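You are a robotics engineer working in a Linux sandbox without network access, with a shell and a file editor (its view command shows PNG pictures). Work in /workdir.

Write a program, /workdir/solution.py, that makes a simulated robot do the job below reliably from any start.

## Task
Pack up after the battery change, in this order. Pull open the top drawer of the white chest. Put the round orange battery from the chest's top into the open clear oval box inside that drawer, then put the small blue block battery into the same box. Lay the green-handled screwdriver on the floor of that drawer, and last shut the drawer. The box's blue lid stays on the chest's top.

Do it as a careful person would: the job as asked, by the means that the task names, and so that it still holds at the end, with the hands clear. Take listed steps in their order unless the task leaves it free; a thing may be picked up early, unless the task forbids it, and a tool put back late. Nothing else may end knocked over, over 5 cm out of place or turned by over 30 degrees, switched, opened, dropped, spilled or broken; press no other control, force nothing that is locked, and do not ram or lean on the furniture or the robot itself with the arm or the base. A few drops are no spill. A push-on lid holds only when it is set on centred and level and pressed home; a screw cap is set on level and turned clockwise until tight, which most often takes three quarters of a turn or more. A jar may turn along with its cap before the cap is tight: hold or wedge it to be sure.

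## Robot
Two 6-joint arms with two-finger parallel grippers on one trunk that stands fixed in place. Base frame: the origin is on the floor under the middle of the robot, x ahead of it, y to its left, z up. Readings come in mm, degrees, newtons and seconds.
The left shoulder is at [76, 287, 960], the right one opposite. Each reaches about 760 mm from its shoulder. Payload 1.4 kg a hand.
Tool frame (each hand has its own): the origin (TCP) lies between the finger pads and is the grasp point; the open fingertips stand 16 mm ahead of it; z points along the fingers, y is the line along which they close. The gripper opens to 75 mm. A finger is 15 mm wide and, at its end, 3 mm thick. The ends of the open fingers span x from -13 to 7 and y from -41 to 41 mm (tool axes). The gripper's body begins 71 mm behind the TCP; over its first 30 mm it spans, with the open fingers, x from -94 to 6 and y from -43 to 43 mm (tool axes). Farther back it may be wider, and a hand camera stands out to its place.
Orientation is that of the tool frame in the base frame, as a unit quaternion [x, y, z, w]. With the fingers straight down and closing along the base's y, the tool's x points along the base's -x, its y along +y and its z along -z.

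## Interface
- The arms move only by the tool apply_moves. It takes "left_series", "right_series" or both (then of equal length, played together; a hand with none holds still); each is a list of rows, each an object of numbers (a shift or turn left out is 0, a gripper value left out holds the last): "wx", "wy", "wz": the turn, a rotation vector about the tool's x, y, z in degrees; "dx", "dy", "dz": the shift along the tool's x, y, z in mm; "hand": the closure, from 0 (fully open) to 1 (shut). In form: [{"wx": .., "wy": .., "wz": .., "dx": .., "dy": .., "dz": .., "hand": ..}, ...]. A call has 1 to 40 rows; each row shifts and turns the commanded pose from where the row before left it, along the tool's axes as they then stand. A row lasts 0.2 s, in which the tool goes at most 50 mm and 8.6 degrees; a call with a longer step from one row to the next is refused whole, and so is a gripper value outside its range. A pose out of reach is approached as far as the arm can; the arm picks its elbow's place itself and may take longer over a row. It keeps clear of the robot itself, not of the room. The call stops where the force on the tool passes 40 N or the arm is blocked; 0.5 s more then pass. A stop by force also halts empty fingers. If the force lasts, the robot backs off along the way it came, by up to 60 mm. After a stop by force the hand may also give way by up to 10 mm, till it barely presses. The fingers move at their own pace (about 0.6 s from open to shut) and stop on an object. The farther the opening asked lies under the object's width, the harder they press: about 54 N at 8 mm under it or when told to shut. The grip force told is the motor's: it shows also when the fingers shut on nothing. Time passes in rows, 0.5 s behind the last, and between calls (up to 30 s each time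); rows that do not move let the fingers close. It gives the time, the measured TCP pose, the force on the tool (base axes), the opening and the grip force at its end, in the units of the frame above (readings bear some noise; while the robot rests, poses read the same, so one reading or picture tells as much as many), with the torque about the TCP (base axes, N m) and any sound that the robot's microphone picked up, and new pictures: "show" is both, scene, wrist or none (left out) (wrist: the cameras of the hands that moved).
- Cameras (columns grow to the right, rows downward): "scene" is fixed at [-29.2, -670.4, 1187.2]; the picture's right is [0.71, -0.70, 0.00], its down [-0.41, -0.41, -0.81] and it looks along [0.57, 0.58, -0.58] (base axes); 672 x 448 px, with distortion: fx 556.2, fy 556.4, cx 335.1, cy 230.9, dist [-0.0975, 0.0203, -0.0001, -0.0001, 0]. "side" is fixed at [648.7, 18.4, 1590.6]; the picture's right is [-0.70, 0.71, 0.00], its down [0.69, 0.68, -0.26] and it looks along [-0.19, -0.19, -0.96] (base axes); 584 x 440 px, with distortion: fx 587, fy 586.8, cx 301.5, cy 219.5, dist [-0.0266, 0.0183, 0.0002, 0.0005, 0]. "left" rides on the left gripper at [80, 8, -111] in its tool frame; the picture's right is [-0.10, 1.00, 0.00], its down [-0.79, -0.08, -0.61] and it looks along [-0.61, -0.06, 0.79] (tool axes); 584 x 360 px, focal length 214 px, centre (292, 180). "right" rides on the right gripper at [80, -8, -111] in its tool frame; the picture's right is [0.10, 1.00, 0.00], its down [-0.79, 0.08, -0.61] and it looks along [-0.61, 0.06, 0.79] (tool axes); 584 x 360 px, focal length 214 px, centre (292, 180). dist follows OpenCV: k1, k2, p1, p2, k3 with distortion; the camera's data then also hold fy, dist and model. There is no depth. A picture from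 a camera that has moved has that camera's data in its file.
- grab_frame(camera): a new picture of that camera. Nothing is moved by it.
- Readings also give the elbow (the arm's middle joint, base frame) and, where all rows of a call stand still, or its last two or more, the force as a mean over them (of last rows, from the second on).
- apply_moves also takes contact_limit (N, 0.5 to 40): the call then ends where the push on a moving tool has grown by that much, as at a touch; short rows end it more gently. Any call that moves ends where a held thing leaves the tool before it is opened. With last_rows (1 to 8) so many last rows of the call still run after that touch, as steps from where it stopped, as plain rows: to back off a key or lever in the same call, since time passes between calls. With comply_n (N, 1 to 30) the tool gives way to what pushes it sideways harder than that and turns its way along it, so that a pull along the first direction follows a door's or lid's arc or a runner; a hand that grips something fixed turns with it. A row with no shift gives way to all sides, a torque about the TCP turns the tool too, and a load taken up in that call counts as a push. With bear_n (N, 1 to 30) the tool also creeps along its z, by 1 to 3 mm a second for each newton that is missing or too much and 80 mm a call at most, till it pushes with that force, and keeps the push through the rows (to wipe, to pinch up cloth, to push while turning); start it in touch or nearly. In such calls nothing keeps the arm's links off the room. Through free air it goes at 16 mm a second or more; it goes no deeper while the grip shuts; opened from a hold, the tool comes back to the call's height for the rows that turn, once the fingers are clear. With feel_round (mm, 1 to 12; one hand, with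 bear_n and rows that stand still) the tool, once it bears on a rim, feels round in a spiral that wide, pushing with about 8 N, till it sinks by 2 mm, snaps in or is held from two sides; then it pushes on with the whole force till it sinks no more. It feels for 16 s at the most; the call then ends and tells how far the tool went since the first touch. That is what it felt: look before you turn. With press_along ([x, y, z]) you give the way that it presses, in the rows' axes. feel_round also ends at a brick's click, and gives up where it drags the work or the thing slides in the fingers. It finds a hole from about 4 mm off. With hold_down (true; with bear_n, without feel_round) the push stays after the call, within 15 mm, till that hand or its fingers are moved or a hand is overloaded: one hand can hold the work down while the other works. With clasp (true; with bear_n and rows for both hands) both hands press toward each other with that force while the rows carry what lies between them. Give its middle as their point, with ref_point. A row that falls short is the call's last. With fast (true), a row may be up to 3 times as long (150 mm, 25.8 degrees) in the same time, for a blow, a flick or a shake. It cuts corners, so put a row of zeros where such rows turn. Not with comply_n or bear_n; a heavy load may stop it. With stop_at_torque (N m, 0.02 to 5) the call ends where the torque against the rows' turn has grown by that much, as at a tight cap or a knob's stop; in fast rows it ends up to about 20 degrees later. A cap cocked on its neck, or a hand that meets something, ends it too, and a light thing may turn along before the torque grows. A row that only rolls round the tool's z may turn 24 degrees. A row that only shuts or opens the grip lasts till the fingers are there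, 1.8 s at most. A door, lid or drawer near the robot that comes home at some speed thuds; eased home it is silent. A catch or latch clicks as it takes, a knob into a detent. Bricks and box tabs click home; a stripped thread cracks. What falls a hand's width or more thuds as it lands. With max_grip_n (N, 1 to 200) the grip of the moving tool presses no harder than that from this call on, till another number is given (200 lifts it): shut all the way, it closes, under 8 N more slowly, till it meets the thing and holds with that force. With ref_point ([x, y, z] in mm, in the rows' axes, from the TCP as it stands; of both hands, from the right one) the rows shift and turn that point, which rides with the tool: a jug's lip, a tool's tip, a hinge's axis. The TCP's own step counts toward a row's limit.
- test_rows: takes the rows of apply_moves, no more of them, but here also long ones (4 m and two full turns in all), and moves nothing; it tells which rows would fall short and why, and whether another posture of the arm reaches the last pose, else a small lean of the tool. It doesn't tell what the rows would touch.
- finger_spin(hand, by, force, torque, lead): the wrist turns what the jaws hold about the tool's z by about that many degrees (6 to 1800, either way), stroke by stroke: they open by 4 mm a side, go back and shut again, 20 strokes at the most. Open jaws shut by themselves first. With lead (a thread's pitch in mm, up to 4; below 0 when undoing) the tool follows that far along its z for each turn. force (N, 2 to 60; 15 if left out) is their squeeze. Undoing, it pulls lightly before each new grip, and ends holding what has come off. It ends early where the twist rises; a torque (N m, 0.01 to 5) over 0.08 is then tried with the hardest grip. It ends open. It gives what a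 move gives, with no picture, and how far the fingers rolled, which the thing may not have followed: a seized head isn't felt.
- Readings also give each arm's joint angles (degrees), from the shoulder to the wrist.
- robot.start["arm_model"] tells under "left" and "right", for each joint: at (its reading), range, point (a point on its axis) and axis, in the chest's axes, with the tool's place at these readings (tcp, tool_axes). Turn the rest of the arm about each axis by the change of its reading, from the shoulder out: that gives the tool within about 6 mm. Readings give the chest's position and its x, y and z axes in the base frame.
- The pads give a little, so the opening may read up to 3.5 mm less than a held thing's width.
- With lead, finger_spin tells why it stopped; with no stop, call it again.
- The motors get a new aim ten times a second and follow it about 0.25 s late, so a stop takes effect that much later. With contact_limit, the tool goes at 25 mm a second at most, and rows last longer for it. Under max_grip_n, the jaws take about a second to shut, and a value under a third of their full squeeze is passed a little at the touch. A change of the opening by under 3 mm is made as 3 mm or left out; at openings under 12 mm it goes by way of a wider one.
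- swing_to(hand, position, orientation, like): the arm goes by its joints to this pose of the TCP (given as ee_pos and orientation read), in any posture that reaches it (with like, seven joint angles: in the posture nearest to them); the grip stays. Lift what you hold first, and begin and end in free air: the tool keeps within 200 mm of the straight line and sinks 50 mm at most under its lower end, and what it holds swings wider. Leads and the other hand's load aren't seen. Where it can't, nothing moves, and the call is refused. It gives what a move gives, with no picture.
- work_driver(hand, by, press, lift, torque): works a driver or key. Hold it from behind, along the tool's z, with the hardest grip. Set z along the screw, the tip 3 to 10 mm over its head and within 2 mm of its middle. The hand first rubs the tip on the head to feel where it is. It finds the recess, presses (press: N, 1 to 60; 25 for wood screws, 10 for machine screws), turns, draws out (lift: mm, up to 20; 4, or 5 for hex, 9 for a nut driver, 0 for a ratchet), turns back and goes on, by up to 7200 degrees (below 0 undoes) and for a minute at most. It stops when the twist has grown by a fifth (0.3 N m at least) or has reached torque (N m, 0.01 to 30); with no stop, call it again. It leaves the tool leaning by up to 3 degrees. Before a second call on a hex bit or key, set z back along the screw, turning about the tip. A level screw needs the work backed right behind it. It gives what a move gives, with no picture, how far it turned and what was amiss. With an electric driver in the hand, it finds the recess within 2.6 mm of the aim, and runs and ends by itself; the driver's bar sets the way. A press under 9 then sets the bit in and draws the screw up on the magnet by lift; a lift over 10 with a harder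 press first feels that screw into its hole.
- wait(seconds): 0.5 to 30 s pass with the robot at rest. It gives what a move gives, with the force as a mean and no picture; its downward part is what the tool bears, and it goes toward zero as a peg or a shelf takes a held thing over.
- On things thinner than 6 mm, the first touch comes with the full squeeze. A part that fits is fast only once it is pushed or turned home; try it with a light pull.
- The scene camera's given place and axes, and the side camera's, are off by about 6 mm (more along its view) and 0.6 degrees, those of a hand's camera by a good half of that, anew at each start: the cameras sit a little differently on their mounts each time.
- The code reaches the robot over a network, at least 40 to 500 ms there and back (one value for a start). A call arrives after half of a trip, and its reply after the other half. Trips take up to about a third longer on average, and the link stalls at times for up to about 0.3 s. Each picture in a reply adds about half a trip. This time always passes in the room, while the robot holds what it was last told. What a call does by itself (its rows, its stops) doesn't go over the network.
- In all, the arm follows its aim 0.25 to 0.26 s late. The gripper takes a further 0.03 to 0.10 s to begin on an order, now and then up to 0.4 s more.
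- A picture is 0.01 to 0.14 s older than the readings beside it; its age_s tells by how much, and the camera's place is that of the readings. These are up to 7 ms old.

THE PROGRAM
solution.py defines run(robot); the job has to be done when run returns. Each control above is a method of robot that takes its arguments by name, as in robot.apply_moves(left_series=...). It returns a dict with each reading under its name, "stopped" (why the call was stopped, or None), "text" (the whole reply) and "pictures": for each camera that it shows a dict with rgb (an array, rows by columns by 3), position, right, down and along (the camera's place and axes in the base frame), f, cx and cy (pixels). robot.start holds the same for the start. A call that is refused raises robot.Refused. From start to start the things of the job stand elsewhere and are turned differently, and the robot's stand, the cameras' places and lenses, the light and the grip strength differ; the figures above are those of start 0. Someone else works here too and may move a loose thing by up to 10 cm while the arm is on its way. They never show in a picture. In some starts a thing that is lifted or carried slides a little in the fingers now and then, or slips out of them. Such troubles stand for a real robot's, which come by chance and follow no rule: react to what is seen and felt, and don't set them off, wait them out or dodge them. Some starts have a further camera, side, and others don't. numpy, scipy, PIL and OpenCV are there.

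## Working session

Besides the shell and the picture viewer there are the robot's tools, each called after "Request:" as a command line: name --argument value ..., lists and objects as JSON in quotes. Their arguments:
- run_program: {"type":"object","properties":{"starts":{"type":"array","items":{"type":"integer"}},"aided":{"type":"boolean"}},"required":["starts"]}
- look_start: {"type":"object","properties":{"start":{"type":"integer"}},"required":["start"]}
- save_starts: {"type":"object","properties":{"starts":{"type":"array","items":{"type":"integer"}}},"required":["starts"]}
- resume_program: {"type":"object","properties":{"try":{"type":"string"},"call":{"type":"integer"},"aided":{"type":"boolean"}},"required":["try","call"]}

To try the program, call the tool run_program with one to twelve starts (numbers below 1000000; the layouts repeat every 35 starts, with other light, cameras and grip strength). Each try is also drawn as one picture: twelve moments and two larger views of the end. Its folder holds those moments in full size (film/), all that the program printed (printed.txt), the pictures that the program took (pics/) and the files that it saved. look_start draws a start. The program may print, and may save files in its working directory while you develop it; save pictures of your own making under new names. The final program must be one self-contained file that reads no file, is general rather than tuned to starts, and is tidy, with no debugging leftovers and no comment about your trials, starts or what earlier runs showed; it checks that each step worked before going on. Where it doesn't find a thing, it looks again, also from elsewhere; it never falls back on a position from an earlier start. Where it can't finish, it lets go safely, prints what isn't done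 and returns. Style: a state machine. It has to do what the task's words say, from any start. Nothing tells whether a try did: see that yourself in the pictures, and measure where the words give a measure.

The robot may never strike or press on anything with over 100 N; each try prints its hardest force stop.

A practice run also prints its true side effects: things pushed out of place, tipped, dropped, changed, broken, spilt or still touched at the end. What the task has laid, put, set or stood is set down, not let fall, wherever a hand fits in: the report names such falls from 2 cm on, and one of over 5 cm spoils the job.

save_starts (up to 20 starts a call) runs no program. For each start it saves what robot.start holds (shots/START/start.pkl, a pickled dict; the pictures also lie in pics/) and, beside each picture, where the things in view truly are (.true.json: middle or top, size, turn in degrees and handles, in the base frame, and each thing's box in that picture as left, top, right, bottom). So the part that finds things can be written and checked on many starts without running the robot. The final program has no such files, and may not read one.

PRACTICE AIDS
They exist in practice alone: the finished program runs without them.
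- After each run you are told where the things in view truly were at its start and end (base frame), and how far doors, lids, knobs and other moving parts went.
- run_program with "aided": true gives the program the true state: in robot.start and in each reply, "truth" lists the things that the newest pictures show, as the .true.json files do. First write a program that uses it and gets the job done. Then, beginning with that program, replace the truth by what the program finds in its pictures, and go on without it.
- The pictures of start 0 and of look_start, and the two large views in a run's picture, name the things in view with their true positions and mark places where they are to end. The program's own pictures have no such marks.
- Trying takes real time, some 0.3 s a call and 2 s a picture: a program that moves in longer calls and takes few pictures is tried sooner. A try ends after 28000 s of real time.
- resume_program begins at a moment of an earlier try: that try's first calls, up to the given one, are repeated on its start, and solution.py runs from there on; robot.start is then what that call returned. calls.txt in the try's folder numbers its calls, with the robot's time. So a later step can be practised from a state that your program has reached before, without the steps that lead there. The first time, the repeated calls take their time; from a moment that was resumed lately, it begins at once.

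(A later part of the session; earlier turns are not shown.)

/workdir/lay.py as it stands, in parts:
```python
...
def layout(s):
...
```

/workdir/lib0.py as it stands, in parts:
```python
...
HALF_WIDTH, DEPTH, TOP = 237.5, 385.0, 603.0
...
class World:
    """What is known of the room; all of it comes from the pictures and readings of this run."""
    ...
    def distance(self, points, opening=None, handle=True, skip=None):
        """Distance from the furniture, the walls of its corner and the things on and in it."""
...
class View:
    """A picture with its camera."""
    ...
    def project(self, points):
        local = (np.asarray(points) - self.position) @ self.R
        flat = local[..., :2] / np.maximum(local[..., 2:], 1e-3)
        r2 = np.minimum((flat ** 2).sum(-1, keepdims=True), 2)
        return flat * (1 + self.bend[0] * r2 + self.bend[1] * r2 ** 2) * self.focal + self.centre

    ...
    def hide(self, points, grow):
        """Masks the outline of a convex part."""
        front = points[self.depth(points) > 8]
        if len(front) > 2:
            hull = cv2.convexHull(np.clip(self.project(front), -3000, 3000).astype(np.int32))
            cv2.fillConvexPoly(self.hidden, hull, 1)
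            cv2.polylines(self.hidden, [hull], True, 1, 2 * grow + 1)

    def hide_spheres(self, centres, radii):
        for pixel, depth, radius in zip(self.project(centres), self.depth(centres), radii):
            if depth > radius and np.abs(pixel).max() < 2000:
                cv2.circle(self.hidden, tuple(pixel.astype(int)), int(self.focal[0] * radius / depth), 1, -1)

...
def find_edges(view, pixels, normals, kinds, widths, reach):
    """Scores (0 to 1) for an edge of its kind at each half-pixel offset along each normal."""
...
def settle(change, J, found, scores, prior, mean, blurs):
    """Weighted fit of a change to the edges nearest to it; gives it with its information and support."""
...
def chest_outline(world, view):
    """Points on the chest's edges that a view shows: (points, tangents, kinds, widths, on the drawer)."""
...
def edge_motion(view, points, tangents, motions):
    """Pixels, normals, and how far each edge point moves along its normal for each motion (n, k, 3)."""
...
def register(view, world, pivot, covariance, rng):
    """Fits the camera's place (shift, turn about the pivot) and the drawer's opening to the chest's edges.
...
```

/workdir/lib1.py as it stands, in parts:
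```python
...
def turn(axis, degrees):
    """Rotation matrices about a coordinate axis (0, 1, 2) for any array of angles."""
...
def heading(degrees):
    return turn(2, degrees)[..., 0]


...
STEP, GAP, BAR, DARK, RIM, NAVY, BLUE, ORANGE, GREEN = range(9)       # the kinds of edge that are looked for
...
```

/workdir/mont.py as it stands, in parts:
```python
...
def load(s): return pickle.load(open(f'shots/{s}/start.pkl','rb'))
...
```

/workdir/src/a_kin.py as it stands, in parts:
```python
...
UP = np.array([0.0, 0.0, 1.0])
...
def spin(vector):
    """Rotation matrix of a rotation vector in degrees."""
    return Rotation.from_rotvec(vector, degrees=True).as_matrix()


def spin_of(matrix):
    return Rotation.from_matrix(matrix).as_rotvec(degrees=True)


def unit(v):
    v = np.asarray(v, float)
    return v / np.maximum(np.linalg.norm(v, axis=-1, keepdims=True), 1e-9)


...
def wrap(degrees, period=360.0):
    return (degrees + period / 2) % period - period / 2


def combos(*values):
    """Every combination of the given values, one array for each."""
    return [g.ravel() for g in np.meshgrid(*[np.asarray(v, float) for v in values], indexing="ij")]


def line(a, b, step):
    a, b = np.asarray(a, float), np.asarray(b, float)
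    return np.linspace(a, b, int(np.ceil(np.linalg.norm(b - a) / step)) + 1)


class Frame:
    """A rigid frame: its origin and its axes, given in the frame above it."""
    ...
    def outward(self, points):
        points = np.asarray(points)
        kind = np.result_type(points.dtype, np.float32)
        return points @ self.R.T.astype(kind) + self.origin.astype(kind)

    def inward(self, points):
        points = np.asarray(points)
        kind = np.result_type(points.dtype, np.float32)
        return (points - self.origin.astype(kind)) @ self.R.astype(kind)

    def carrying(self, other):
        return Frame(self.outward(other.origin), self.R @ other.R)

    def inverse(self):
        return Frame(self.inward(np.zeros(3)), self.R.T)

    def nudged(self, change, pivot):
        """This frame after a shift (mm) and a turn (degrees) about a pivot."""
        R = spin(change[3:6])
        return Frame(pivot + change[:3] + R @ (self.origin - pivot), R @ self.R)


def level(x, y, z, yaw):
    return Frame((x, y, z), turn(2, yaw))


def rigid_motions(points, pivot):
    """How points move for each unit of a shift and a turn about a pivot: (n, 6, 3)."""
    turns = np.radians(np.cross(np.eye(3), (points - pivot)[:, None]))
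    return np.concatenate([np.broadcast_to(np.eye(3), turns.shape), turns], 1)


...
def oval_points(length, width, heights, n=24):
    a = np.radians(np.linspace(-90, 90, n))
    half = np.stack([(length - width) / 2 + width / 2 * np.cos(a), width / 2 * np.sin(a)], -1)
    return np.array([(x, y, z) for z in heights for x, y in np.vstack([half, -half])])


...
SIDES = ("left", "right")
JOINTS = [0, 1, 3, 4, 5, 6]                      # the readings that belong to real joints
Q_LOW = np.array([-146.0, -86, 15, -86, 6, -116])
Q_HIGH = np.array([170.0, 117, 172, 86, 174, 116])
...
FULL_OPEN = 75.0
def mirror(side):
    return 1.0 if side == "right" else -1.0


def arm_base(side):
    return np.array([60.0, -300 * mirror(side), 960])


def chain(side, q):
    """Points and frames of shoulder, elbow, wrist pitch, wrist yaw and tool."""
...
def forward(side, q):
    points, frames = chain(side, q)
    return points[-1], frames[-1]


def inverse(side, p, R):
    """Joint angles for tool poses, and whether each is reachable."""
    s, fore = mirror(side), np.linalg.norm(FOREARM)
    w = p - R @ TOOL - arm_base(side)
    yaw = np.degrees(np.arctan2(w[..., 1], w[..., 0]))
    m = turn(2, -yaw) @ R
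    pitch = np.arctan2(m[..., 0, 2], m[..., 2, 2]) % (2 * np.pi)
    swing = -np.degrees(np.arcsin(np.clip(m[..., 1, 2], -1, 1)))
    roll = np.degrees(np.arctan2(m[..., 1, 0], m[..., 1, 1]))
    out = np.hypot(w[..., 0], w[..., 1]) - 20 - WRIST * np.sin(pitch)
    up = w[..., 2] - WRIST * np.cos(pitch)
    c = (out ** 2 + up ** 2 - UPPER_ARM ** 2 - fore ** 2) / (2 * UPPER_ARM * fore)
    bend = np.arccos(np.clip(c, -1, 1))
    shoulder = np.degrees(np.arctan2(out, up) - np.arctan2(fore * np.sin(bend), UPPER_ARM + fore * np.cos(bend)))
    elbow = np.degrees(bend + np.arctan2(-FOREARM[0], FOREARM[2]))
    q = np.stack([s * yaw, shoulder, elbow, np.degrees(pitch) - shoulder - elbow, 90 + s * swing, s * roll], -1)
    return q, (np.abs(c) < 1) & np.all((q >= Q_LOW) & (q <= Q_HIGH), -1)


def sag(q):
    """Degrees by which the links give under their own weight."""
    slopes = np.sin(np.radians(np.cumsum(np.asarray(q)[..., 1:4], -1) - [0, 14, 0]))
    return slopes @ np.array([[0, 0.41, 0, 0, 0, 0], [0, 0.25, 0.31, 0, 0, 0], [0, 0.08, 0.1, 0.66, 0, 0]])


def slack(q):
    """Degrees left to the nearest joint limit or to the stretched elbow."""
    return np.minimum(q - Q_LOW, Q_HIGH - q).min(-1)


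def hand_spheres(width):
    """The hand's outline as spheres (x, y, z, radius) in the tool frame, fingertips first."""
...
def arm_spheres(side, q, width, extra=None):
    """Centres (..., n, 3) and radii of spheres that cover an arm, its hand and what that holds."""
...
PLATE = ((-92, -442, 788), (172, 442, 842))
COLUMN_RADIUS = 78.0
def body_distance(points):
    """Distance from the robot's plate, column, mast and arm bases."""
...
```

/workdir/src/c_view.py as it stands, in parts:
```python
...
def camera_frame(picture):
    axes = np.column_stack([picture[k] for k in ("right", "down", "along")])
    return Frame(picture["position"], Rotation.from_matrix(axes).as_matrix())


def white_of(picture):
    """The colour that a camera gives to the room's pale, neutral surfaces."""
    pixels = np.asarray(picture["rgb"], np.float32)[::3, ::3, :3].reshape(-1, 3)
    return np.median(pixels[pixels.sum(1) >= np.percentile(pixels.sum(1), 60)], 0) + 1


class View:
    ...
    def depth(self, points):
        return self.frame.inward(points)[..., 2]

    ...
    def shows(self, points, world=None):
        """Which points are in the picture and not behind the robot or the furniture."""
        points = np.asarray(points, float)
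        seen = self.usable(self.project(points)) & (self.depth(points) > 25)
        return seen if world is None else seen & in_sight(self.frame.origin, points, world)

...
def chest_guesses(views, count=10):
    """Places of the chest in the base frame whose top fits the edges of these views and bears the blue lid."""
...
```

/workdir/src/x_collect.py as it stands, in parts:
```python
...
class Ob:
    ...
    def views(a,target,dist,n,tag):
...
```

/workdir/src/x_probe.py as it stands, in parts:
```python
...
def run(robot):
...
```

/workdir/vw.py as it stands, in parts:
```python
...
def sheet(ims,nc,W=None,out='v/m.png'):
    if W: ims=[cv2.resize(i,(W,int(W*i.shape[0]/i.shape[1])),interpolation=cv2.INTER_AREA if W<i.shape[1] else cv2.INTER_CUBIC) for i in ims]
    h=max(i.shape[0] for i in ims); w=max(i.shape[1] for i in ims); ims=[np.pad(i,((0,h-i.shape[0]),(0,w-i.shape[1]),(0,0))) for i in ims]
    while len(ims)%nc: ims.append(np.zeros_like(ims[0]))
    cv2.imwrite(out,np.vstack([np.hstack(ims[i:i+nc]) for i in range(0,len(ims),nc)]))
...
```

```bash
cd /workdir && rm src/c_arm.py src/d_plan.py src/e_view.py src/x_nobias.py src/x_probe.py && python3 - <<'EOF'
s=open('src/a_kin.py').read()
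s=s.replace('''    """Joint angles for tool poses, and whether each is reachable."""''','''    """Joint angles for tool poses in the base frame, and whether the arm is long enough for each."""''')
s=s.replace("return q, (np.abs(c) < 1) & np.all((q >= Q_LOW) & (q <= Q_HIGH), -1)","return q, np.abs(c) < 1")
s=s.replace('''def slack(q):
    """Degrees left to the nearest joint limit or to the stretched elbow."""
    return np.minimum(q - Q_LOW, Q_HIGH - q).min(-1)
''','''def joint_motions(side, q):
    """The tool's shift and turn for one degree of each joint, as columns."""
    (shoulder, elbow, pitch, yaw, tcp), (upper, _, wrist, tool) = chain(side, q)
    s = mirror(side)
    axes = np.array([s * UP, upper[:, 1], upper[:, 1], upper[:, 1], s * wrist[:, 0], s * tool[:, 2]])
    levers = tcp - np.array([arm_base(side), shoulder, elbow, pitch, yaw, yaw])
    return np.hstack([np.radians(np.cross(axes, levers)), axes]).T
''')
s=s.replace("Q_LOW = np.array([-146.0, -86, 15, -86, 6, -116])","Q_LOW = np.array([-146.0, -86, 15, -86, 6, -116])")
open('src/a_kin.py','w').write(s)
EOF
cat > src/d_arm.py <<'EOF'


# ---------------------------------------------------------------- moving an arm

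class Trouble(Exception):
    """A step did not work out; the state machine decides what follows."""


JOINT_LAG = np.array([0.2, 0.6, 0.4, 0.45, 0.45, 0.35])     # degrees that friction holds a joint back
JOINT_COST = np.array([1.0, 1.0, 0.7, 0.5, 0.4, 0.25])
FOLDED = np.array([0.0, -25, 110, 75, 90, 0])
FIRST_DOUBT = np.r_[0.2, 0.2, 0.25, 2.5, 2, 2.7, [9] * 3, [0.8] * 3, [2.7] * 3, [0.3] * 3]   # joints, base, camera
POSTURE_DOUBT = np.r_[0.03, 0.05, 0.05, 0.15, 0.1, 0.1, [0.7] * 3, [0] * 9]


class Arm:
    """One arm: its readings, the angles last commanded, and how it truly stands against its readings.

    Angles are true ones, with the joints' offsets and sag in them, unless they are called the motors'.
    """

    def __init__(self, robot, side, world):
        self.robot, self.side, self.world = robot, side, world
        self.other = None
        self.load = None                         # spheres of the held thing, in the tool frame
        self.rng = np.random.default_rng(0)
        self.read(robot.start)
        self.aim = self.motors.copy()
        self.offsets = np.zeros(6)
        self.base = Frame()
        self.mount = self.reading.inverse().carrying(camera_frame(robot.start["pictures"][side]))
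        self.covariance = np.diag(FIRST_DOUBT ** 2)
        self.last_seen = self.motors

    def read(self, reply):
        self.reply = reply
        self.reading = Frame(reply[self.side + "_ee_pos"], Rotation.from_quat(reply[self.side + "_orientation"]).as_matrix())
        self.motors = np.array(reply[self.side + "_joint angles"], float)[JOINTS]
        self.width = float(reply[self.side + "_grip_width"])

    @property
    def q(self):
        return self.motors + self.offsets + sag(self.motors)

    def to_motors(self, q):
        return q - self.offsets - sag(q)

    def slack(self, q):
        """Degrees left to the nearest joint limit or to the stretched elbow."""
        motors = self.to_motors(q)
        return np.minimum(motors - Q_LOW, Q_HIGH - motors).min(-1)

    def tool(self, q=None):
        return self.base.carrying(Frame(*forward(self.side, self.q if q is None else q)))

    def solve(self, p, R):
        """Joint angles for tool poses, and whether each can be reached."""
        q, ok = inverse(self.side, self.base.inward(p), self.base.R.T @ R)
        return q, ok & (self.slack(q) >= 0)

    def camera_motions(self):
        """The camera's shift and turn about the TCP for each unit of the 18 calibration values, as columns."""
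        tool = self.tool()
        joints = np.kron(np.eye(2), self.base.R) @ joint_motions(self.side, self.q)
        base, mount = np.eye(6), np.kron(np.eye(2), tool.R)
        base[:3] = rigid_motions(tool.origin[None], self.base.outward(arm_base(self.side)))[0].T
        mount[:3, 3:] = tool.R @ rigid_motions(np.zeros((1, 3)), self.mount.origin)[0, 3:].T
        return np.hstack([joints, base, mount])

    def calibrate(self, change):
        self.offsets = self.offsets + change[:6]
        self.base = self.base.nudged(change[6:12], self.base.outward(arm_base(self.side)))
        self.mount = self.mount.nudged(change[12:], self.mount.origin)

    def clearance(self, q, width=None, tips=True, load=True, **context):
        """Free distance from the room and from the robot itself."""
        q = np.asarray(q, float)
        if q.ndim == 2 and len(q) > 400:
            parts = [self.clearance(c, width, tips, load, **context) for c in np.array_split(q, len(q) // 300 + 1)]
            return tuple(np.concatenate(v) for v in zip(*parts))
        width = self.width if width is None else width
        extra = self.load if load is True else None if load is False else load
        centres, radii = arm_spheres(self.side, q, width, extra)
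        room = self.world.distance(self.base.outward(centres), **context) - radii
        if not tips:
            room[..., np.flatnonzero(hand_spheres(width)[:, 2] > -5)] = 1e3
        coarse = np.flatnonzero((radii > 5) | (np.arange(len(radii)) % 7 == 0))
        centres, radii = centres[..., coarse, :], radii[coarse]
        own = body_distance(centres) - radii
        own[..., -11:-9] = 1e3
        others, sizes = arm_spheres(self.other.side, self.other.q, self.other.width)
        keep = (sizes > 10) | (np.arange(len(sizes)) % 12 == 0)
        gaps = np.linalg.norm(centres[..., None, :] - others[keep], axis=-1) - sizes[keep] - 20
        folded = np.linalg.norm(centres[..., :-11, None, :] - centres[..., None, -11:-7, :], axis=-1) - 42
        own = np.minimum(np.minimum(own, gaps.min(-1) - radii).min(-1), (folded.min(-1) - radii[:-11]).min(-1))
        return room.min(-1), own

    def route(self, goal, margin, accept=None):
        """Joint angles that lead to the goal through free air, or None."""
        start = self.q
        ends = np.array([start, goal])
        room, own = self.clearance(ends)

        def free(path):
            away = np.abs((path[:, None] - ends) * JOINT_COST).max(-1)
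            r, o = self.clearance(path)
            fine = (r >= np.minimum(margin, (room - 2 + away).min(-1))) & (o >= np.minimum(12, (own - 2 + away).min(-1)))
            return fine.all() and (accept is None or accept(path))

        def join(nodes):
            return np.vstack([joint_line(a, b) for a, b in zip(nodes, nodes[1:])])

        def nearest(tree, q):
            return int(np.argmin(np.linalg.norm((np.array([node for node, _ in tree]) - q) * JOINT_COST, axis=1)))

        def branch(tree, n):
            return [] if n is None else [tree[n][0]] + branch(tree, tree[n][1])

        if free(join(ends)):
            return join(ends)
        trees = [[(start, None)], [(goal, None)]]
        for k in range(1500):
            grow, meet = trees[k % 2], trees[1 - k % 2]
            sample = start + self.rng.random() * (goal - start) + self.rng.normal(size=6) * (15 + k / 15) / np.sqrt(JOINT_COST)
            sample = np.clip(sample, Q_LOW + 8, Q_HIGH - 8)
            i = nearest(grow, sample)
            way = sample - grow[i][0]
            sample = grow[i][0] + way * min(1, self.rng.uniform(6, 30) / np.linalg.norm(way * JOINT_COST))
            if not free(joint_line(grow[i][0], sample)):
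                continue
            grow.append((sample, i))
            j = nearest(meet, sample)
            if free(joint_line(sample, meet[j][0])):
                halves = branch(grow, len(grow) - 1), branch(meet, j)
                path = join(halves[k % 2][::-1] + halves[1 - k % 2])
                for _ in range(25):
                    a, b = np.sort(self.rng.integers(len(path), size=2))
                    cut = joint_line(path[a], path[b])
                    if len(cut) < b - a and free(cut):
                        path = np.vstack([path[:a], cut, path[b + 1:]])
                return path
        return None

    def command(self, rows, **options):
        """Plays rows. False if they were cut short; the command then starts anew from where the arm is."""
        self.read(self.robot.apply_moves(**{self.side + "_series": rows}, **options))
        if self.reply["stopped"] or "out of reach" in self.reply["text"]:
            self.aim = inverse(self.side, self.reading.origin, self.reading.R)[0]
            return False
        return True

    def send(self, aims, step, **options):
        """Leads the command along the motors' angles, so many mm a row. True if the arm went all the way."""
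        dense = np.vstack([joint_line(a, b, 0.25)[1:] for a, b in zip([self.aim, *aims], aims)] + [aims[-1]])
        ps, Rs = forward(self.side, dense)
        p, R = forward(self.side, self.aim)
        rows, ends = [], []
        for k in range(len(dense)):
            ahead = min(k + 1, len(dense) - 1)
            angle = np.degrees(np.arccos(np.clip((np.trace(R.T @ Rs[ahead]) - 1) / 2, -1, 1)))
            if ahead == k or np.linalg.norm(ps[ahead] - p) > step or angle > min(7.5, step / 3):
                values = [*(R.T @ (ps[k] - p)), *spin_of(R.T @ Rs[k])]
                rows.append(dict(zip(("dx", "dy", "dz", "wx", "wy", "wz"), map(float, values))))
                ends.append(dense[k])
                p, R = ps[k], Rs[k]
        for first in range(0, len(rows), 40):
            self.aim = ends[first:first + 40][-1]
            if not self.command(rows[first:first + 40], **options):
                return False
        return True

    def follow(self, path, step, **options):
        """Moves along joint angles, ending a little beyond them so that friction is made up for."""
        aims = self.to_motors(np.array(path, float))
        moved = aims[-1] - np.vstack([self.motors, aims])[max(len(aims) - 5, 0)]
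        aims += np.linspace(0, 1, len(aims) + 1)[1:, None] ** 2 * JOINT_LAG * np.clip(moved / 0.3, -1, 1)
        return self.send(np.clip(aims, Q_LOW - 0.8, Q_HIGH + 0.8), step, **options)

    def travel(self, goal, step=40.0, margin=22.0, accept=None):
        """Goes to joint angles by a way that keeps clear of everything."""
        for _ in range(3):
            path = self.route(goal, margin, accept)
            if path is None:
                raise Trouble(f"the {self.side} arm finds no free way")
            if self.follow(path[1:] if len(path) > 1 else path, step):
                return
            reached = np.argmin(np.abs((path - self.q) * JOINT_COST).max(-1))
            self.follow([path[max(reached - 3, 0)]], 15)
        raise Trouble(f"the {self.side} arm is held up on its way")

    def slide(self, p, R, step=15.0, **options):
        """Moves the tool in a straight line. True if nothing stopped it."""
        tool = self.tool()
        w = spin_of(tool.R.T @ R)
        t = np.linspace(0, 1, int(max(np.linalg.norm(p - tool.origin) / 4, np.linalg.norm(w))) + 2)[1:, None]
        q, _ = self.solve(tool.origin + t * (p - tool.origin), tool.R @ spin(t * w))
        if self.slack(q[-1]) < -3:
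            raise Trouble(f"the {self.side} arm can't reach that far")
        return self.follow(q, step, **options)

    def trim(self, p, R, tolerance=1.2, tries=3):
        """Takes out what friction has left between the tool and its pose; gives the distance that remains."""
        goal = self.to_motors(self.solve(p, R)[0])
        for _ in range(tries):
            if np.linalg.norm(self.tool().origin - p) < tolerance:
                break
            miss, lead = goal - self.motors, self.aim - self.motors
            aim = np.where(miss * lead > 0, self.aim + miss, goal + 0.9 * JOINT_LAG * np.sign(miss))
            aim = np.where(np.abs(miss) * JOINT_COST > 0.04, np.clip(aim, goal - 3 * JOINT_LAG, goal + 3 * JOINT_LAG), self.aim)
            if not self.send([np.clip(aim, Q_LOW - 0.8, Q_HIGH + 0.8)], 6):
                break
        return float(np.linalg.norm(self.tool().origin - p))

    def relax(self):
        """Brings the command back to where the arm is, so that it no longer pulls or pushes."""
        self.send([self.motors], 15)

    def grip(self, width, **options):
        self.command([{"hand": float(np.clip(1 - width / FULL_OPEN, 0, 1))}], **options)

    def park(self):
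        """Folds the arm and turns it out of the way."""
        q = np.tile(FOLDED, (25, 1))
        q[:, 0] = np.linspace(-90, 30, 25)
        room, own = self.clearance(q)
        best = q[np.argmax(np.minimum(room, 90) + np.minimum(own, 30) - 0.3 * np.abs(q[:, 0] + 40))]
        if np.abs(best - self.q).max() > 12:
            self.travel(best)


def joint_line(a, b, step=2.0):
    return np.linspace(a, b, int(np.ceil(np.max(np.abs(b - a) * JOINT_COST) / step)) + 1)
EOF
cat > src/e_eyes.py <<'EOF'


# ---------------------------------------------------------------- taking pictures

FINGER_OUTSIDE = np.array([(6, 3.2, 14), (6, 3.9, 8), (6, 5, 2), (6, 6.1, -4), (6, 7.2, -10), (6, 9.2, -16), (6, 11.8, -22),
                           (6, 14.3, -28), (6, 16.8, -34), (6, 19.4, -40), (6, 21.9, -46)])
FINGER_INSIDE = np.array([(-4.9, 0, 13), (-9.8, 0, 8), (-15.1, 0, 2), (-19.4, 0, -4), (-23.1, 0, -10), (-26.7, 0, -16),
                          (-30.4, 0, -22), (-33.8, 0, -28)])


def finger_points(points, width, sign):
    return (points + [0, width / 2, 0]) * [1, sign, 1]


def hand_parts(width):
    """The hand as convex parts in the tool frame, as its own camera sees it."""
    tip = np.vstack([FINGER_OUTSIDE[:5], FINGER_INSIDE[:5], [(6, 0, 16), (6, 3, 16), (6, 0, -10)]])
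    root = np.vstack([FINGER_OUTSIDE[4:], FINGER_INSIDE[4:], [(6, 0, -10), (6, 0, -60), (6, 27, -60), (-62, 0, -68), (-62, 27, -68)]])
    parts = [finger_points(part, width, sign) for part in (tip, root) for sign in (-1, 1)]
    return parts + [np.stack(combos(*sides), -1) for sides in (((7, -62), (-44, 44), (-61, -100)), ((-12, -75), (-32, 32), (-90, -150)))]


class Eyes:
    """The cameras. Every picture is placed by the chest's edges, which also keeps the arms calibrated."""

    def __init__(self, robot, world, arms):
        self.robot, self.world, self.arms = robot, world, arms
        pictures = robot.start["pictures"]
        self.white = {name: white_of(picture) for name, picture in pictures.items()}
        self.fixed = {name: camera_frame(picture) for name, picture in pictures.items() if name not in arms}
        self.covariance = {name: np.diag(np.r_[[10] * 3, [0.9] * 3] ** 2) for name in self.fixed}
        for side, arm in arms.items():
            self.find_mount(arm, pictures[side])

    def find_mount(self, arm, picture):
        """Finds how a hand's camera sits from the outline of the fingers in its picture."""
        view, given = View(picture, arm.mount, self.white[arm.side]), arm.mount
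        edges = [finger_points(edge, arm.width, sign)[::sign * way] for sign in (-1, 1)
                 for edge, way in ((FINGER_OUTSIDE, 1), (FINGER_INSIDE, -1))]
        points, tangents = np.vstack(edges), np.vstack([unit(np.gradient(e, axis=0)) for e in edges])
        prior, change = np.linalg.inv(arm.covariance[12:, 12:]), np.zeros(6)
        for reach, blurs in ((16, (8, 5, 3, 2)), (8, (3, 2, 1.5, 1))):
            view.frame = given.nudged(change, given.origin)
            pixels, normals, J = edge_motion(view, points, tangents, -rigid_motions(points, view.frame.origin))
            step, information, support = settle(np.zeros(6), J, *find_edges(view, pixels, normals, DARK, reach), prior, -change, blurs)
            change = change + step
        if support.mean() > 0.45:
            arm.mount = given.nudged(change, given.origin)
            arm.covariance[12:, 12:] = np.linalg.inv(information + prior)

    def view(self, name, picture=None):
        """A picture, new unless one is given, at the place where its camera is believed to be; the robot is masked."""
        if picture is None:
            picture = self.robot.grab_frame(camera=name)["pictures"][name]
        own = self.arms.get(name)
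        view = View(picture, own.tool().carrying(own.mount) if own else self.fixed[name], self.white[name])
        base, (low, high) = self.world.robot or Frame(), PLATE
        for y in np.arange(low[1], high[1], 52):
            view.hide(base.outward(np.stack(combos((low[0], high[0]), (y, y + 52), (low[2], high[2])), -1)), 3)
        for z in range(0, 800, 100):
            view.hide(base.outward(oval_points(2 * COLUMN_RADIUS, 2 * COLUMN_RADIUS, (z, z + 100), 7)), 3)
        for arm in self.arms.values():
            if arm is own:
                for part in hand_parts(arm.width):
                    view.hide(arm.tool().outward(part), 3)
            else:
                centres, radii = arm_spheres(arm.side, arm.q, arm.width, arm.load)
                view.hide_spheres(arm.base.outward(centres), radii + 9)
        return view

    def find_chest(self, views):
        """Finds the chest in views given in the base frame, and goes over to its frame. True if it is there."""
        given, world, best = [view.frame for view in views.values()], World(), None
        spread = np.diag(np.r_[[12] * 3, [1.2] * 3, 0.5] ** 2)
        for guess in chest_guesses(list(views.values())):
            merit, count, bases = 0.0, 0, []
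            for view, frame in zip(views.values(), given):
                view.frame = guess.inverse().carrying(frame)
                change, _, support = register(view, world, np.array([0, DEPTH / 2, TOP]), spread)
                merit, count = merit + (support - 0.35).sum(), count + len(support)
                bases += [guess.inverse().nudged(change, np.array([0, DEPTH / 2, TOP])).inverse()] * int(support.sum())
                view.frame = frame
            if bases and (best is None or merit > best[0]):
                best = merit, count, bases
        if best is None or best[0] < max(12, 0.12 * best[1]):
            return False
        x, y, _ = np.mean([place.origin for place in best[2]], 0)
        along = np.mean([place.R[:, 0] for place in best[2]], 0)
        self.world.robot = level(x, y, 0, np.degrees(np.arctan2(along[1], along[0]))).inverse()
        self.fixed = {name: self.world.robot.carrying(frame) for name, frame in self.fixed.items()}
        for arm in self.arms.values():
            arm.base = self.world.robot
        return True

    def look(self, name, picture=None):
        """A picture placed by the chest's edges; its `sure` tells whether they bore the place out."""
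        view, world, arm = self.view(name, picture), self.world, self.arms.get(name)
        if arm:
            moved = min(np.abs((arm.motors - arm.last_seen) * JOINT_COST).max() / 20, 2)
            arm.covariance, arm.last_seen = arm.covariance + np.diag(moved * POSTURE_DOUBT ** 2), arm.motors
            H, pivot, wide = arm.camera_motions(), arm.tool().origin, np.diag(FIRST_DOUBT ** 2)
        else:
            H, pivot, wide = np.eye(6), view.frame.origin, np.diag(np.r_[[10] * 3, [0.9] * 3] ** 2)
        known = arm.covariance if arm else self.covariance[name]
        wide[12:, 12:] = known[12:, 12:]
        best = None
        for covariance, extra in ((known, 0.0), (known + wide, 0.12)):
            spread = np.diag(np.r_[[0.8] * 3, [0.08] * 3, world.doubt] ** 2)
            spread[:6, :6] += H @ covariance @ H.T
            change, information, support = register(view, world, pivot, 2 * spread)
            if best is None or support.mean() - extra > best[0]:
                best = support.mean() - extra, covariance, spread, change, information, support
            if support.mean() > 0.55:
                break
        _, covariance, spread, change, information, support = best
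        view.sure = support.mean() > 0.42 and support.sum() > 15
        if view.sure:
            prior = np.linalg.inv(spread)
            after = np.linalg.inv(information / 2 + prior)
            change = after @ (information + prior / 2) @ change / 2
            gain = covariance @ H.T @ prior[:6, :6]
            covariance = covariance - gain @ (spread - after)[:6, :6] @ gain.T
            view.frame = view.frame.nudged(change, pivot)
            world.opening, world.doubt = max(world.opening + change[6], 0), max(np.sqrt(after[6, 6]), 0.5)
            if arm:
                arm.covariance = covariance
                arm.calibrate(gain @ change[:6])
            else:
                self.covariance[name], self.fixed[name] = covariance, self.fixed[name].nudged(gain @ change[:6], pivot)
        return view
EOF
cat > dl.py <<'EOF'
import pickle,glob,cv2,numpy as np,subprocess,os,sys,time
subprocess.run('cat src/[a-w]_*.py > lib_%d.py'%os.getpid(),shell=True)
exec(compile(open('lib_%d.py'%os.getpid()).read(),'lib0.py','exec')); os.replace('lib_%d.py'%os.getpid(),'lib0.py')
from vw import gain,sheet
from mont import load
from lay import layout
np.set_printoptions(precision=1,suppress=True,linewidth=200)
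class Stub:
    def __init__(s,start): s.start=start
def setup(start):
    rb=Stub(start); W=World(); A={s:Arm(rb,s,W) for s in SIDES}; A['left'].other=A['right']; A['right'].other=A['left']
    return W,A,Eyes(rb,W,A)
def true_chest(s):
    T,C,H=layout(s); o=H-31*(-C[:,1]); o[2]=0; return Frame(o,C)
def show(v,txt='',W=None):
    im=gain(np.clip(np.exp(v.log[...,:1]+np.dstack([v.log[...,2],0*v.log[...,0],v.log[...,1]])-0.3*v.log[...,1:2]-0.2*v.log[...,2:])-0.08,0,9)*100)
    im[(v.hidden>0)&(np.indices(v.hidden.shape).sum(0)%6==0)]=(120,60,60)
    if W is not None:
        P=chest_outline(W,v)[0]
        if len(P): dots(im,v.project(P),(0,255,0))
    cv2.putText(im,txt,(4,16),0,0.5,(0,255,255),1); return im
def dots(im,px,col,r=8):
    for p in px:
        if np.abs(p).max()<2000: cv2.circle(im,tuple((p*8).astype(int)),r,col,-1,cv2.LINE_AA,3)
EOF
cat > t8.py <<'EOF'
from dl import *
ims=[]
for s in map(int,sys.argv[1].split(',')) if len(sys.argv)>1 else range(40):
    st=load(s); true=true_chest(s); out=[]
    for cams in (['scene','side'],['scene']):
        W,A,E=setup(st); t=time.time()
        ok=E.find_chest({c:E.view(c,st['pictures'][c]) for c in cams})
        if ok: c=W.robot.inverse(); out.append(((c.origin-true.origin)[:2],round(wrap(c.yaw-true.yaw),1),round(time.time()-t,1)))
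        else: out.append(None)
    if ok:
      for c in st['pictures']:
        v=E.look(c,st['pictures'][c]); out.append(v.sure)
        if len(ims)<12: ims.append(show(v,f'{s} {c}',W))
    print(s,*out,[np.sqrt(a.covariance[12,12]).round(1) for a in A.values()])
sheet(ims,4,480)
EOF
export OMP_NUM_THREADS=1 OPENBLAS_NUM_THREADS=1; python3 t8.py 2>&1 | sed 's/np.float64//g; s/array//g'
```

```text
0 (([-7.6,  2. ]), 0.5, 2.0) (([-21.2,  -2.4]), 0.9, 1.2) True True True True [(0.6), (0.6)]
1 (([  1.8, -11.4]), -0.1, 1.7) (([ -2.8, -17.7]), -0.3, 1.0) True True True True [(0.6), (0.7)]
2 (([ 9.9, -0.9]), 0.2, 1.5) (([13.8,  1.5]), 0.3, 1.0) True True True True [(0.6), (0.7)]
3 (([3.1, 0.7]), 0.1, 1.8) (([13.1, 13.4]), 0.3, 0.8) True True True True [(0.7), (0.7)]
4 (([-3.4,  2.8]), 0.0, 1.6) (([-4.7,  7.4]), 0.3, 1.0) True True True True [(0.7), (0.7)]
5 (([ 0.5, -3.1]), -0.3, 1.8) (([ 0.3, -1.7]), -0.4, 1.0) True True True True [(0.6), (0.7)]
6 (([ 4.7, -3.7]), -0.0, 1.9) (([ -0.7, -13.2]), -0.2, 1.1) True True True True [(0.6), (0.7)]
7 (([9.4, 5.7]), -0.0, 1.8) (([16.2, 18.6]), 0.4, 1.1) True True True True [(0.6), (0.7)]
8 (([ 8.7, 12.1]), -0.2, 1.6) (([7.9, 9.8]), -0.2, 0.9) True True True True [(0.6), (0.6)]
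9 (([10.7,  2.1]), 0.1, 1.7) (([12.4,  3.8]), 0.0, 1.1) True True True True [(0.7), (0.7)]
10 (([7.8, 7.8]), 0.1, 1.9) (([15.6,  7.9]), 0.2, 0.9) True True True True [(0.6), (0.7)]
11 (([11.4, -1. ]), 0.1, 1.8) (([21.8, -4.1]), -0.0, 1.1) True False True True [(0.6), (0.6)]
12 (([ 6.9, -2.3]), 0.1, 1.3) (([-1.9, -2.1]), -0.2, 0.7) True True True True [(0.6), (0.7)]
13 (([-1.3,  9.4]), 0.1, 1.6) (([ 1.9, -1.3]), 0.3, 0.9) True True True True [(0.6), (0.7)]
14 (([ 5.6, -5.2]), -0.1, 1.8) (([ 9.1, -6.6]), -0.0, 1.0) True True True True [(0.6), (0.7)]
15 (([1.6, 5.1]), -0.1, 2.1) (([5.6, 2.5]), -0.4, 1.3) True True True True [(0.6), (0.6)]
16 (([  4.4, -18. ]), 0.1, 1.9) (([  4.1, -25.7]), -0.2, 1.2) True True True True [(0.6), (0.6)]
17 (([ 9.9, 10.1]), 0.2, 1.7) (([ 6.5, -1.7]), -0.1, 1.0) True True True True [(0.7), (0.7)]
18 (([-2.9, 14.8]), 0.5, 1.7) (([-3.2, 15.6]), 0.5, 1.1) True True True True [(0.6), (0.7)]
19 (([1.1, 2.4]), -0.4, 1.7) (([ 7.9, -1.1]), -0.8, 1.0) True True True True [(0.7), (0.7)]
20 (([12. , -0.7]), -0.2, 1.8) (([18.8, -2. ]), 0.0, 1.0) True True True True [(0.6), (0.7)]
21 (([  4.7, -13.3]), -0.1, 1.6) (([  5., -19.]), 0.0, 1.1) True True True True [(0.6), (0.7)]
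22 (([-6. , -1.9]), 0.2, 1.9) (([-16.6,  -7.7]), 0.3, 1.1) True False True True [(0.6), (0.6)]
23 (([-6.6,  4.9]), -0.3, 2.1) (([-9.4,  4.4]), -0.5, 1.1) True True True True [(0.6), (0.7)]
24 (([ 4.9, -2.6]), 0.1, 2.0) (([ 6.5, -9.1]), -0.1, 1.1) True True True True [(0.6), (0.7)]
25 (([5.1, 0.6]), 0.0, 1.6) (([7., 5.]), -0.2, 1.0) True True True True [(0.6), (0.7)]
26 (([8.8, 0.3]), -0.2, 1.7) (([ 5.7, -3. ]), -0.3, 1.0) True True True True [(0.6), (0.7)]
27 (([  5.1, -10.3]), 0.1, 1.7) (([ -5.1, -19.7]), -0.3, 0.8) True True True True [(0.6), (0.6)]
28 (([ 1.1, 11.9]), -0.2, 1.8) (([-1.4, 14.7]), -0.3, 1.3) True True True True [(0.6), (0.7)]
29 (([ 7. , -2.1]), -0.5, 1.7) (([10.4,  4.2]), -1.2, 1.1) True True True True [(0.6), (0.7)]
30 (([ 3.9, 10. ]), 0.2, 1.5) (([ 1.3, 16.1]), 0.1, 1.0) True True True True [(0.7), (0.7)]
31 (([ 4.7, -2.5]), -0.1, 1.7) (([  6.7, -15.8]), -0.4, 1.0) True True True True [(0.7), (0.7)]
32 (([-8.8, -4.9]), 0.1, 1.8) (([-4.1, -6.8]), 0.2, 0.9) True True True True [(0.6), (0.7)]
33 (([12. , -5.5]), 0.3, 2.0) (([16.9, -1.4]), 0.4, 0.9) True True True True [(0.6), (0.7)]
34 (([-8.1,  0.2]), -0.5, 1.9) (([-5.6,  7.5]), -0.9, 1.0) True True True True [(0.6), (0.7)]
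35 (([5.9, 8.1]), 0.1, 1.7) (([-4.3,  5.3]), 0.0, 0.9) True True True True [(0.6), (0.6)]
36 (([ 0.6, -0.8]), 0.1, 1.7) (([-6.5, -2.3]), 0.0, 0.8) True True True True [(0.6), (0.6)]
37 (([4.2, 8.3]), 0.1, 1.5) (([ 5.3, 13.5]), 0.2, 0.9) True True True True [(0.6), (0.7)]
38 (([ 7.9, -1.8]), -0.2, 1.7) (([ 8.9, -3.8]), -0.4, 0.9) True True True True [(0.6), (0.6)]
39 (([-7.4, -1. ]), -0.1, 1.3) (([-27.4,  14.3]), -1.2, 0.6) True True True True [(0.7), (0.7)]
```

```bash
cd /workdir && sed -i 's/FIRST_DOUBT = np.r_\[0.2, 0.2, 0.25, 2.5, 2, 2.7, \[9\] \* 3, \[0.8\] \* 3,/FIRST_DOUBT = np.r_[0.2, 0.2, 0.25, 2.5, 2, 2.7, 12, 12, 7, [0.7] * 3,/' src/d_arm.py && cat >> dl.py <<'EOF'
def replay(run):
    """old-format logs through the new Eyes; yields entry, W, A, E, view"""
    D=pickle.load(open(run+'/log.pkl','rb')); s=int(run.split('start')[1]); st=load(s); W,A,E=setup(st)
    E.find_chest({c:E.view(c,st['pictures'][c]) for c in E.fixed}); true=Frame(D['chest'][0],turn(2,D['chest'][1]))
    for e in D['log']:
        for k,a in A.items(): a.motors=e['q'][k]; a.width=e['width'][k]
        if abs(W.opening-e['opening'])>5: W.opening=e['opening']; W.doubt=3
        if W.lid is None: W.lid=level(-100,259,TOP,0)
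        e['T']={k:dict(t,c=true.inward(t['centre']),a=t.get('yaw',0)-true.yaw) for k,t in e['truth'].items()}
        yield e,W,A,E,E.look(e['cam'],dict(e['pic'],rgb=cv2.imdecode(e['png'],1)))
EOF
cat > t9.py <<'EOF'
from dl import *
best={k:[] for k in ('zinc-carbon battery','block battery','cross-head screwdriver')}
for run in sorted(glob.glob('runs/010_start[1-6]')+glob.glob('runs/009*')):
    cur={k:(1e9,None) for k in best}
    for e,W,A,E,v in replay(run):
        if e['cam'] not in A or not v.sure: continue
        rgb=cv2.imdecode(e['png'],1)[:,:,::-1]
        for k in best:
            if k not in e['T']: continue
            t=e['T'][k]; c=t['c']; d=heading(t['a']+(90 if 'block' in k else 0)); L=max(t['size'])/2
            if v.shows(np.array([c,c+L*d,c-L*d]),W).all() and v.depth(c)<cur[k][0]:
                p=v.project(c); r=(L+15)*v.focal[0]/v.depth(c)*1.2; s=150/r
                im=cv2.warpAffine(gain(rgb),np.array([[s,0,150-s*p[0]],[0,s,150-s*p[1]]]),(300,300),flags=cv2.INTER_CUBIC)
                dots(im,(v.project(np.array([c,c-L*d]))-p)*s+150,(0,0,255),16); dots(im,(v.project(np.array([c+L*d]))-p)*s+150,(0,255,255),16)
                cv2.putText(im,f'{v.depth(c):.0f}',(4,16),0,0.5,(0,0,255),1); cur[k]=(v.depth(c),im)
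    for k in best:
        if cur[k][1] is not None: best[k].append(cur[k])
sheet([im for k in best for d,im in (sorted(best[k],key=lambda x:x[0])*2)[:6]],6)
EOF
export OMP_NUM_THREADS=1 OPENBLAS_NUM_THREADS=1; python3 t9.py
```

```text
Traceback (most recent call last):
  File "/workdir/t9.py", line 5, in <module>
    for e,W,A,E,v in replay(run):
                     ~~~~~~^^^^^
  File "/workdir/dl.py", line 33, in replay
    e['T']={k:dict(t,c=true.inward(t['centre']),a=t.get('yaw',0)-true.yaw) for k,t in e['truth'].items()}
                                   ~^^^^^^^^^^
KeyError: 'centre'
```

View /workdir/v/m.png

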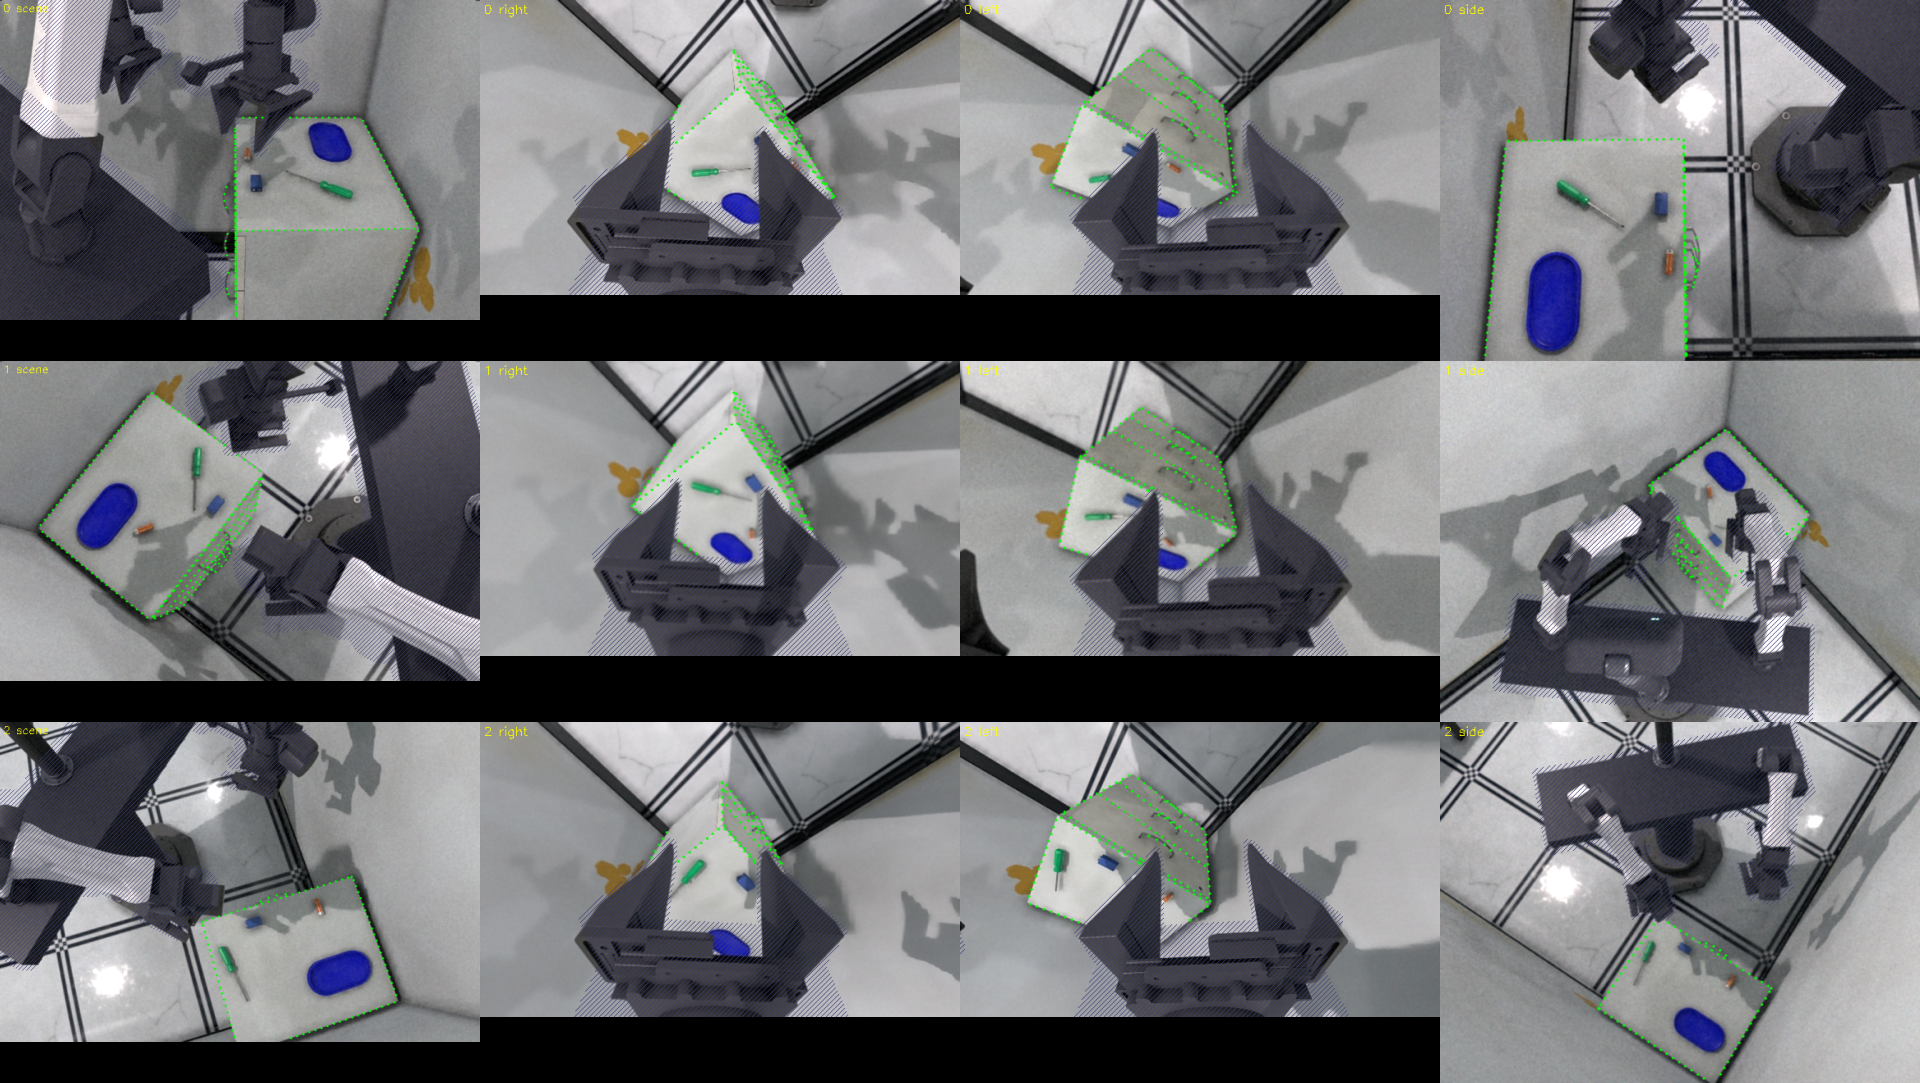

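```bash
cd /workdir && sed -i "s/for k,t in e\['truth'\].items()}/for k,t in e['truth'].items() if 'centre' in t}/" dl.py && export OMP_NUM_THREADS=1 OPENBLAS_NUM_THREADS=1; python3 t9.py; python3 -c "
import pickle
D=pickle.load(open('runs/010_start2/log.pkl','rb'))
for k,t in D['log'][-1]['truth'].items(): print(t)"
```

```text
{'name': 'top drawer', 'centre': [500.0, 125.0, 464.0], 'handles': [[374.0, 247.0, 492.0]], 'moves': 'slides', 'axis': [-0.71, 0.71, 0.0], 'now': 280.5, 'shut_open': [0.0, 300.0]}
{'name': 'zinc-carbon battery', 'centre': [713.0, 60.0, 610.0], 'size': [50.0, 14.0, 14.0], 'yaw': -47.0, 'tilt': 0, 'foot_top_z': [603.0, 617.0]}
{'name': 'block battery', 'centre': [563.0, -74.0, 612.0], 'size': [26.0, 18.0, 48.0], 'yaw': -45.0, 'tilt': 90, 'foot_top_z': [603.0, 620.0]}
{'name': 'cross-head screwdriver', 'centre': [583.0, -229.0, 612.0], 'size': [170.0, 18.0, 18.0], 'yaw': -35.0, 'tilt': 0, 'foot_top_z': [603.0, 621.0]}
{'name': 'blue box lid', 'centre': [849.0, -85.0, 608.0], 'size': [186.0, 103.0, 11.0], 'yaw': -135.0, 'tilt': 0, 'foot_top_z': [603.0, 614.0]}
{'name': 'middle drawer', 'centre': [700.0, -75.0, 287.0], 'handles': [[572.0, 49.0, 308.0]], 'moves': 'slides', 'axis': [-0.71, 0.71, 0.0], 'now': 0.0, 'shut_open': [0.0, 300.0]}
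{'name': 'bottom drawer', 'centre': [700.0, -74.0, 97.0], 'handles': [[572.0, 49.0, 120.0]], 'moves': 'slides', 'axis': [-0.71, 0.71, 0.0], 'now': 0.0, 'shut_open': [0.0, 300.0]}
{'name': 'top drawer inside', 'top': [542.0, 84.0, 425.0], 'size': [366.0, 320.0], 'yaw': -135.0}
{'name': 'oval box', 'centre': [467.0, 141.0, 474.0], 'size': [179.0, 96.0, 98.0], 'yaw': 38.0, 'tilt': 0, 'foot_top_z': [425.0, 523.0]}
{'name': 'drawer lock', 'centre': [550.0, 344.0, 561.0], 'moves': 'turns', 'axis': [0.71, -0.71, 0.0], 'pivot': [532.0, 361.0, 561.0], 'now': -0.0, 'shut_open': [0.0, 90.0]}
{'name': 'stubby flat screwdriver', 'centre': [523.0, -84.0, 434.0], 'size': [90.0, 18.0, 18.0], 'yaw': -43.0, 'tilt': 0, 'foot_top_z': [425.0, 443.0]}
{'name': 'locking bar', 'centre': [780.0, 148.0, 350.0], 'moves': 'slides', 'axis': [0.0, 0.0, 1.0], 'now': -0.0, 'shut_open': [0.0, 4.0]}
```

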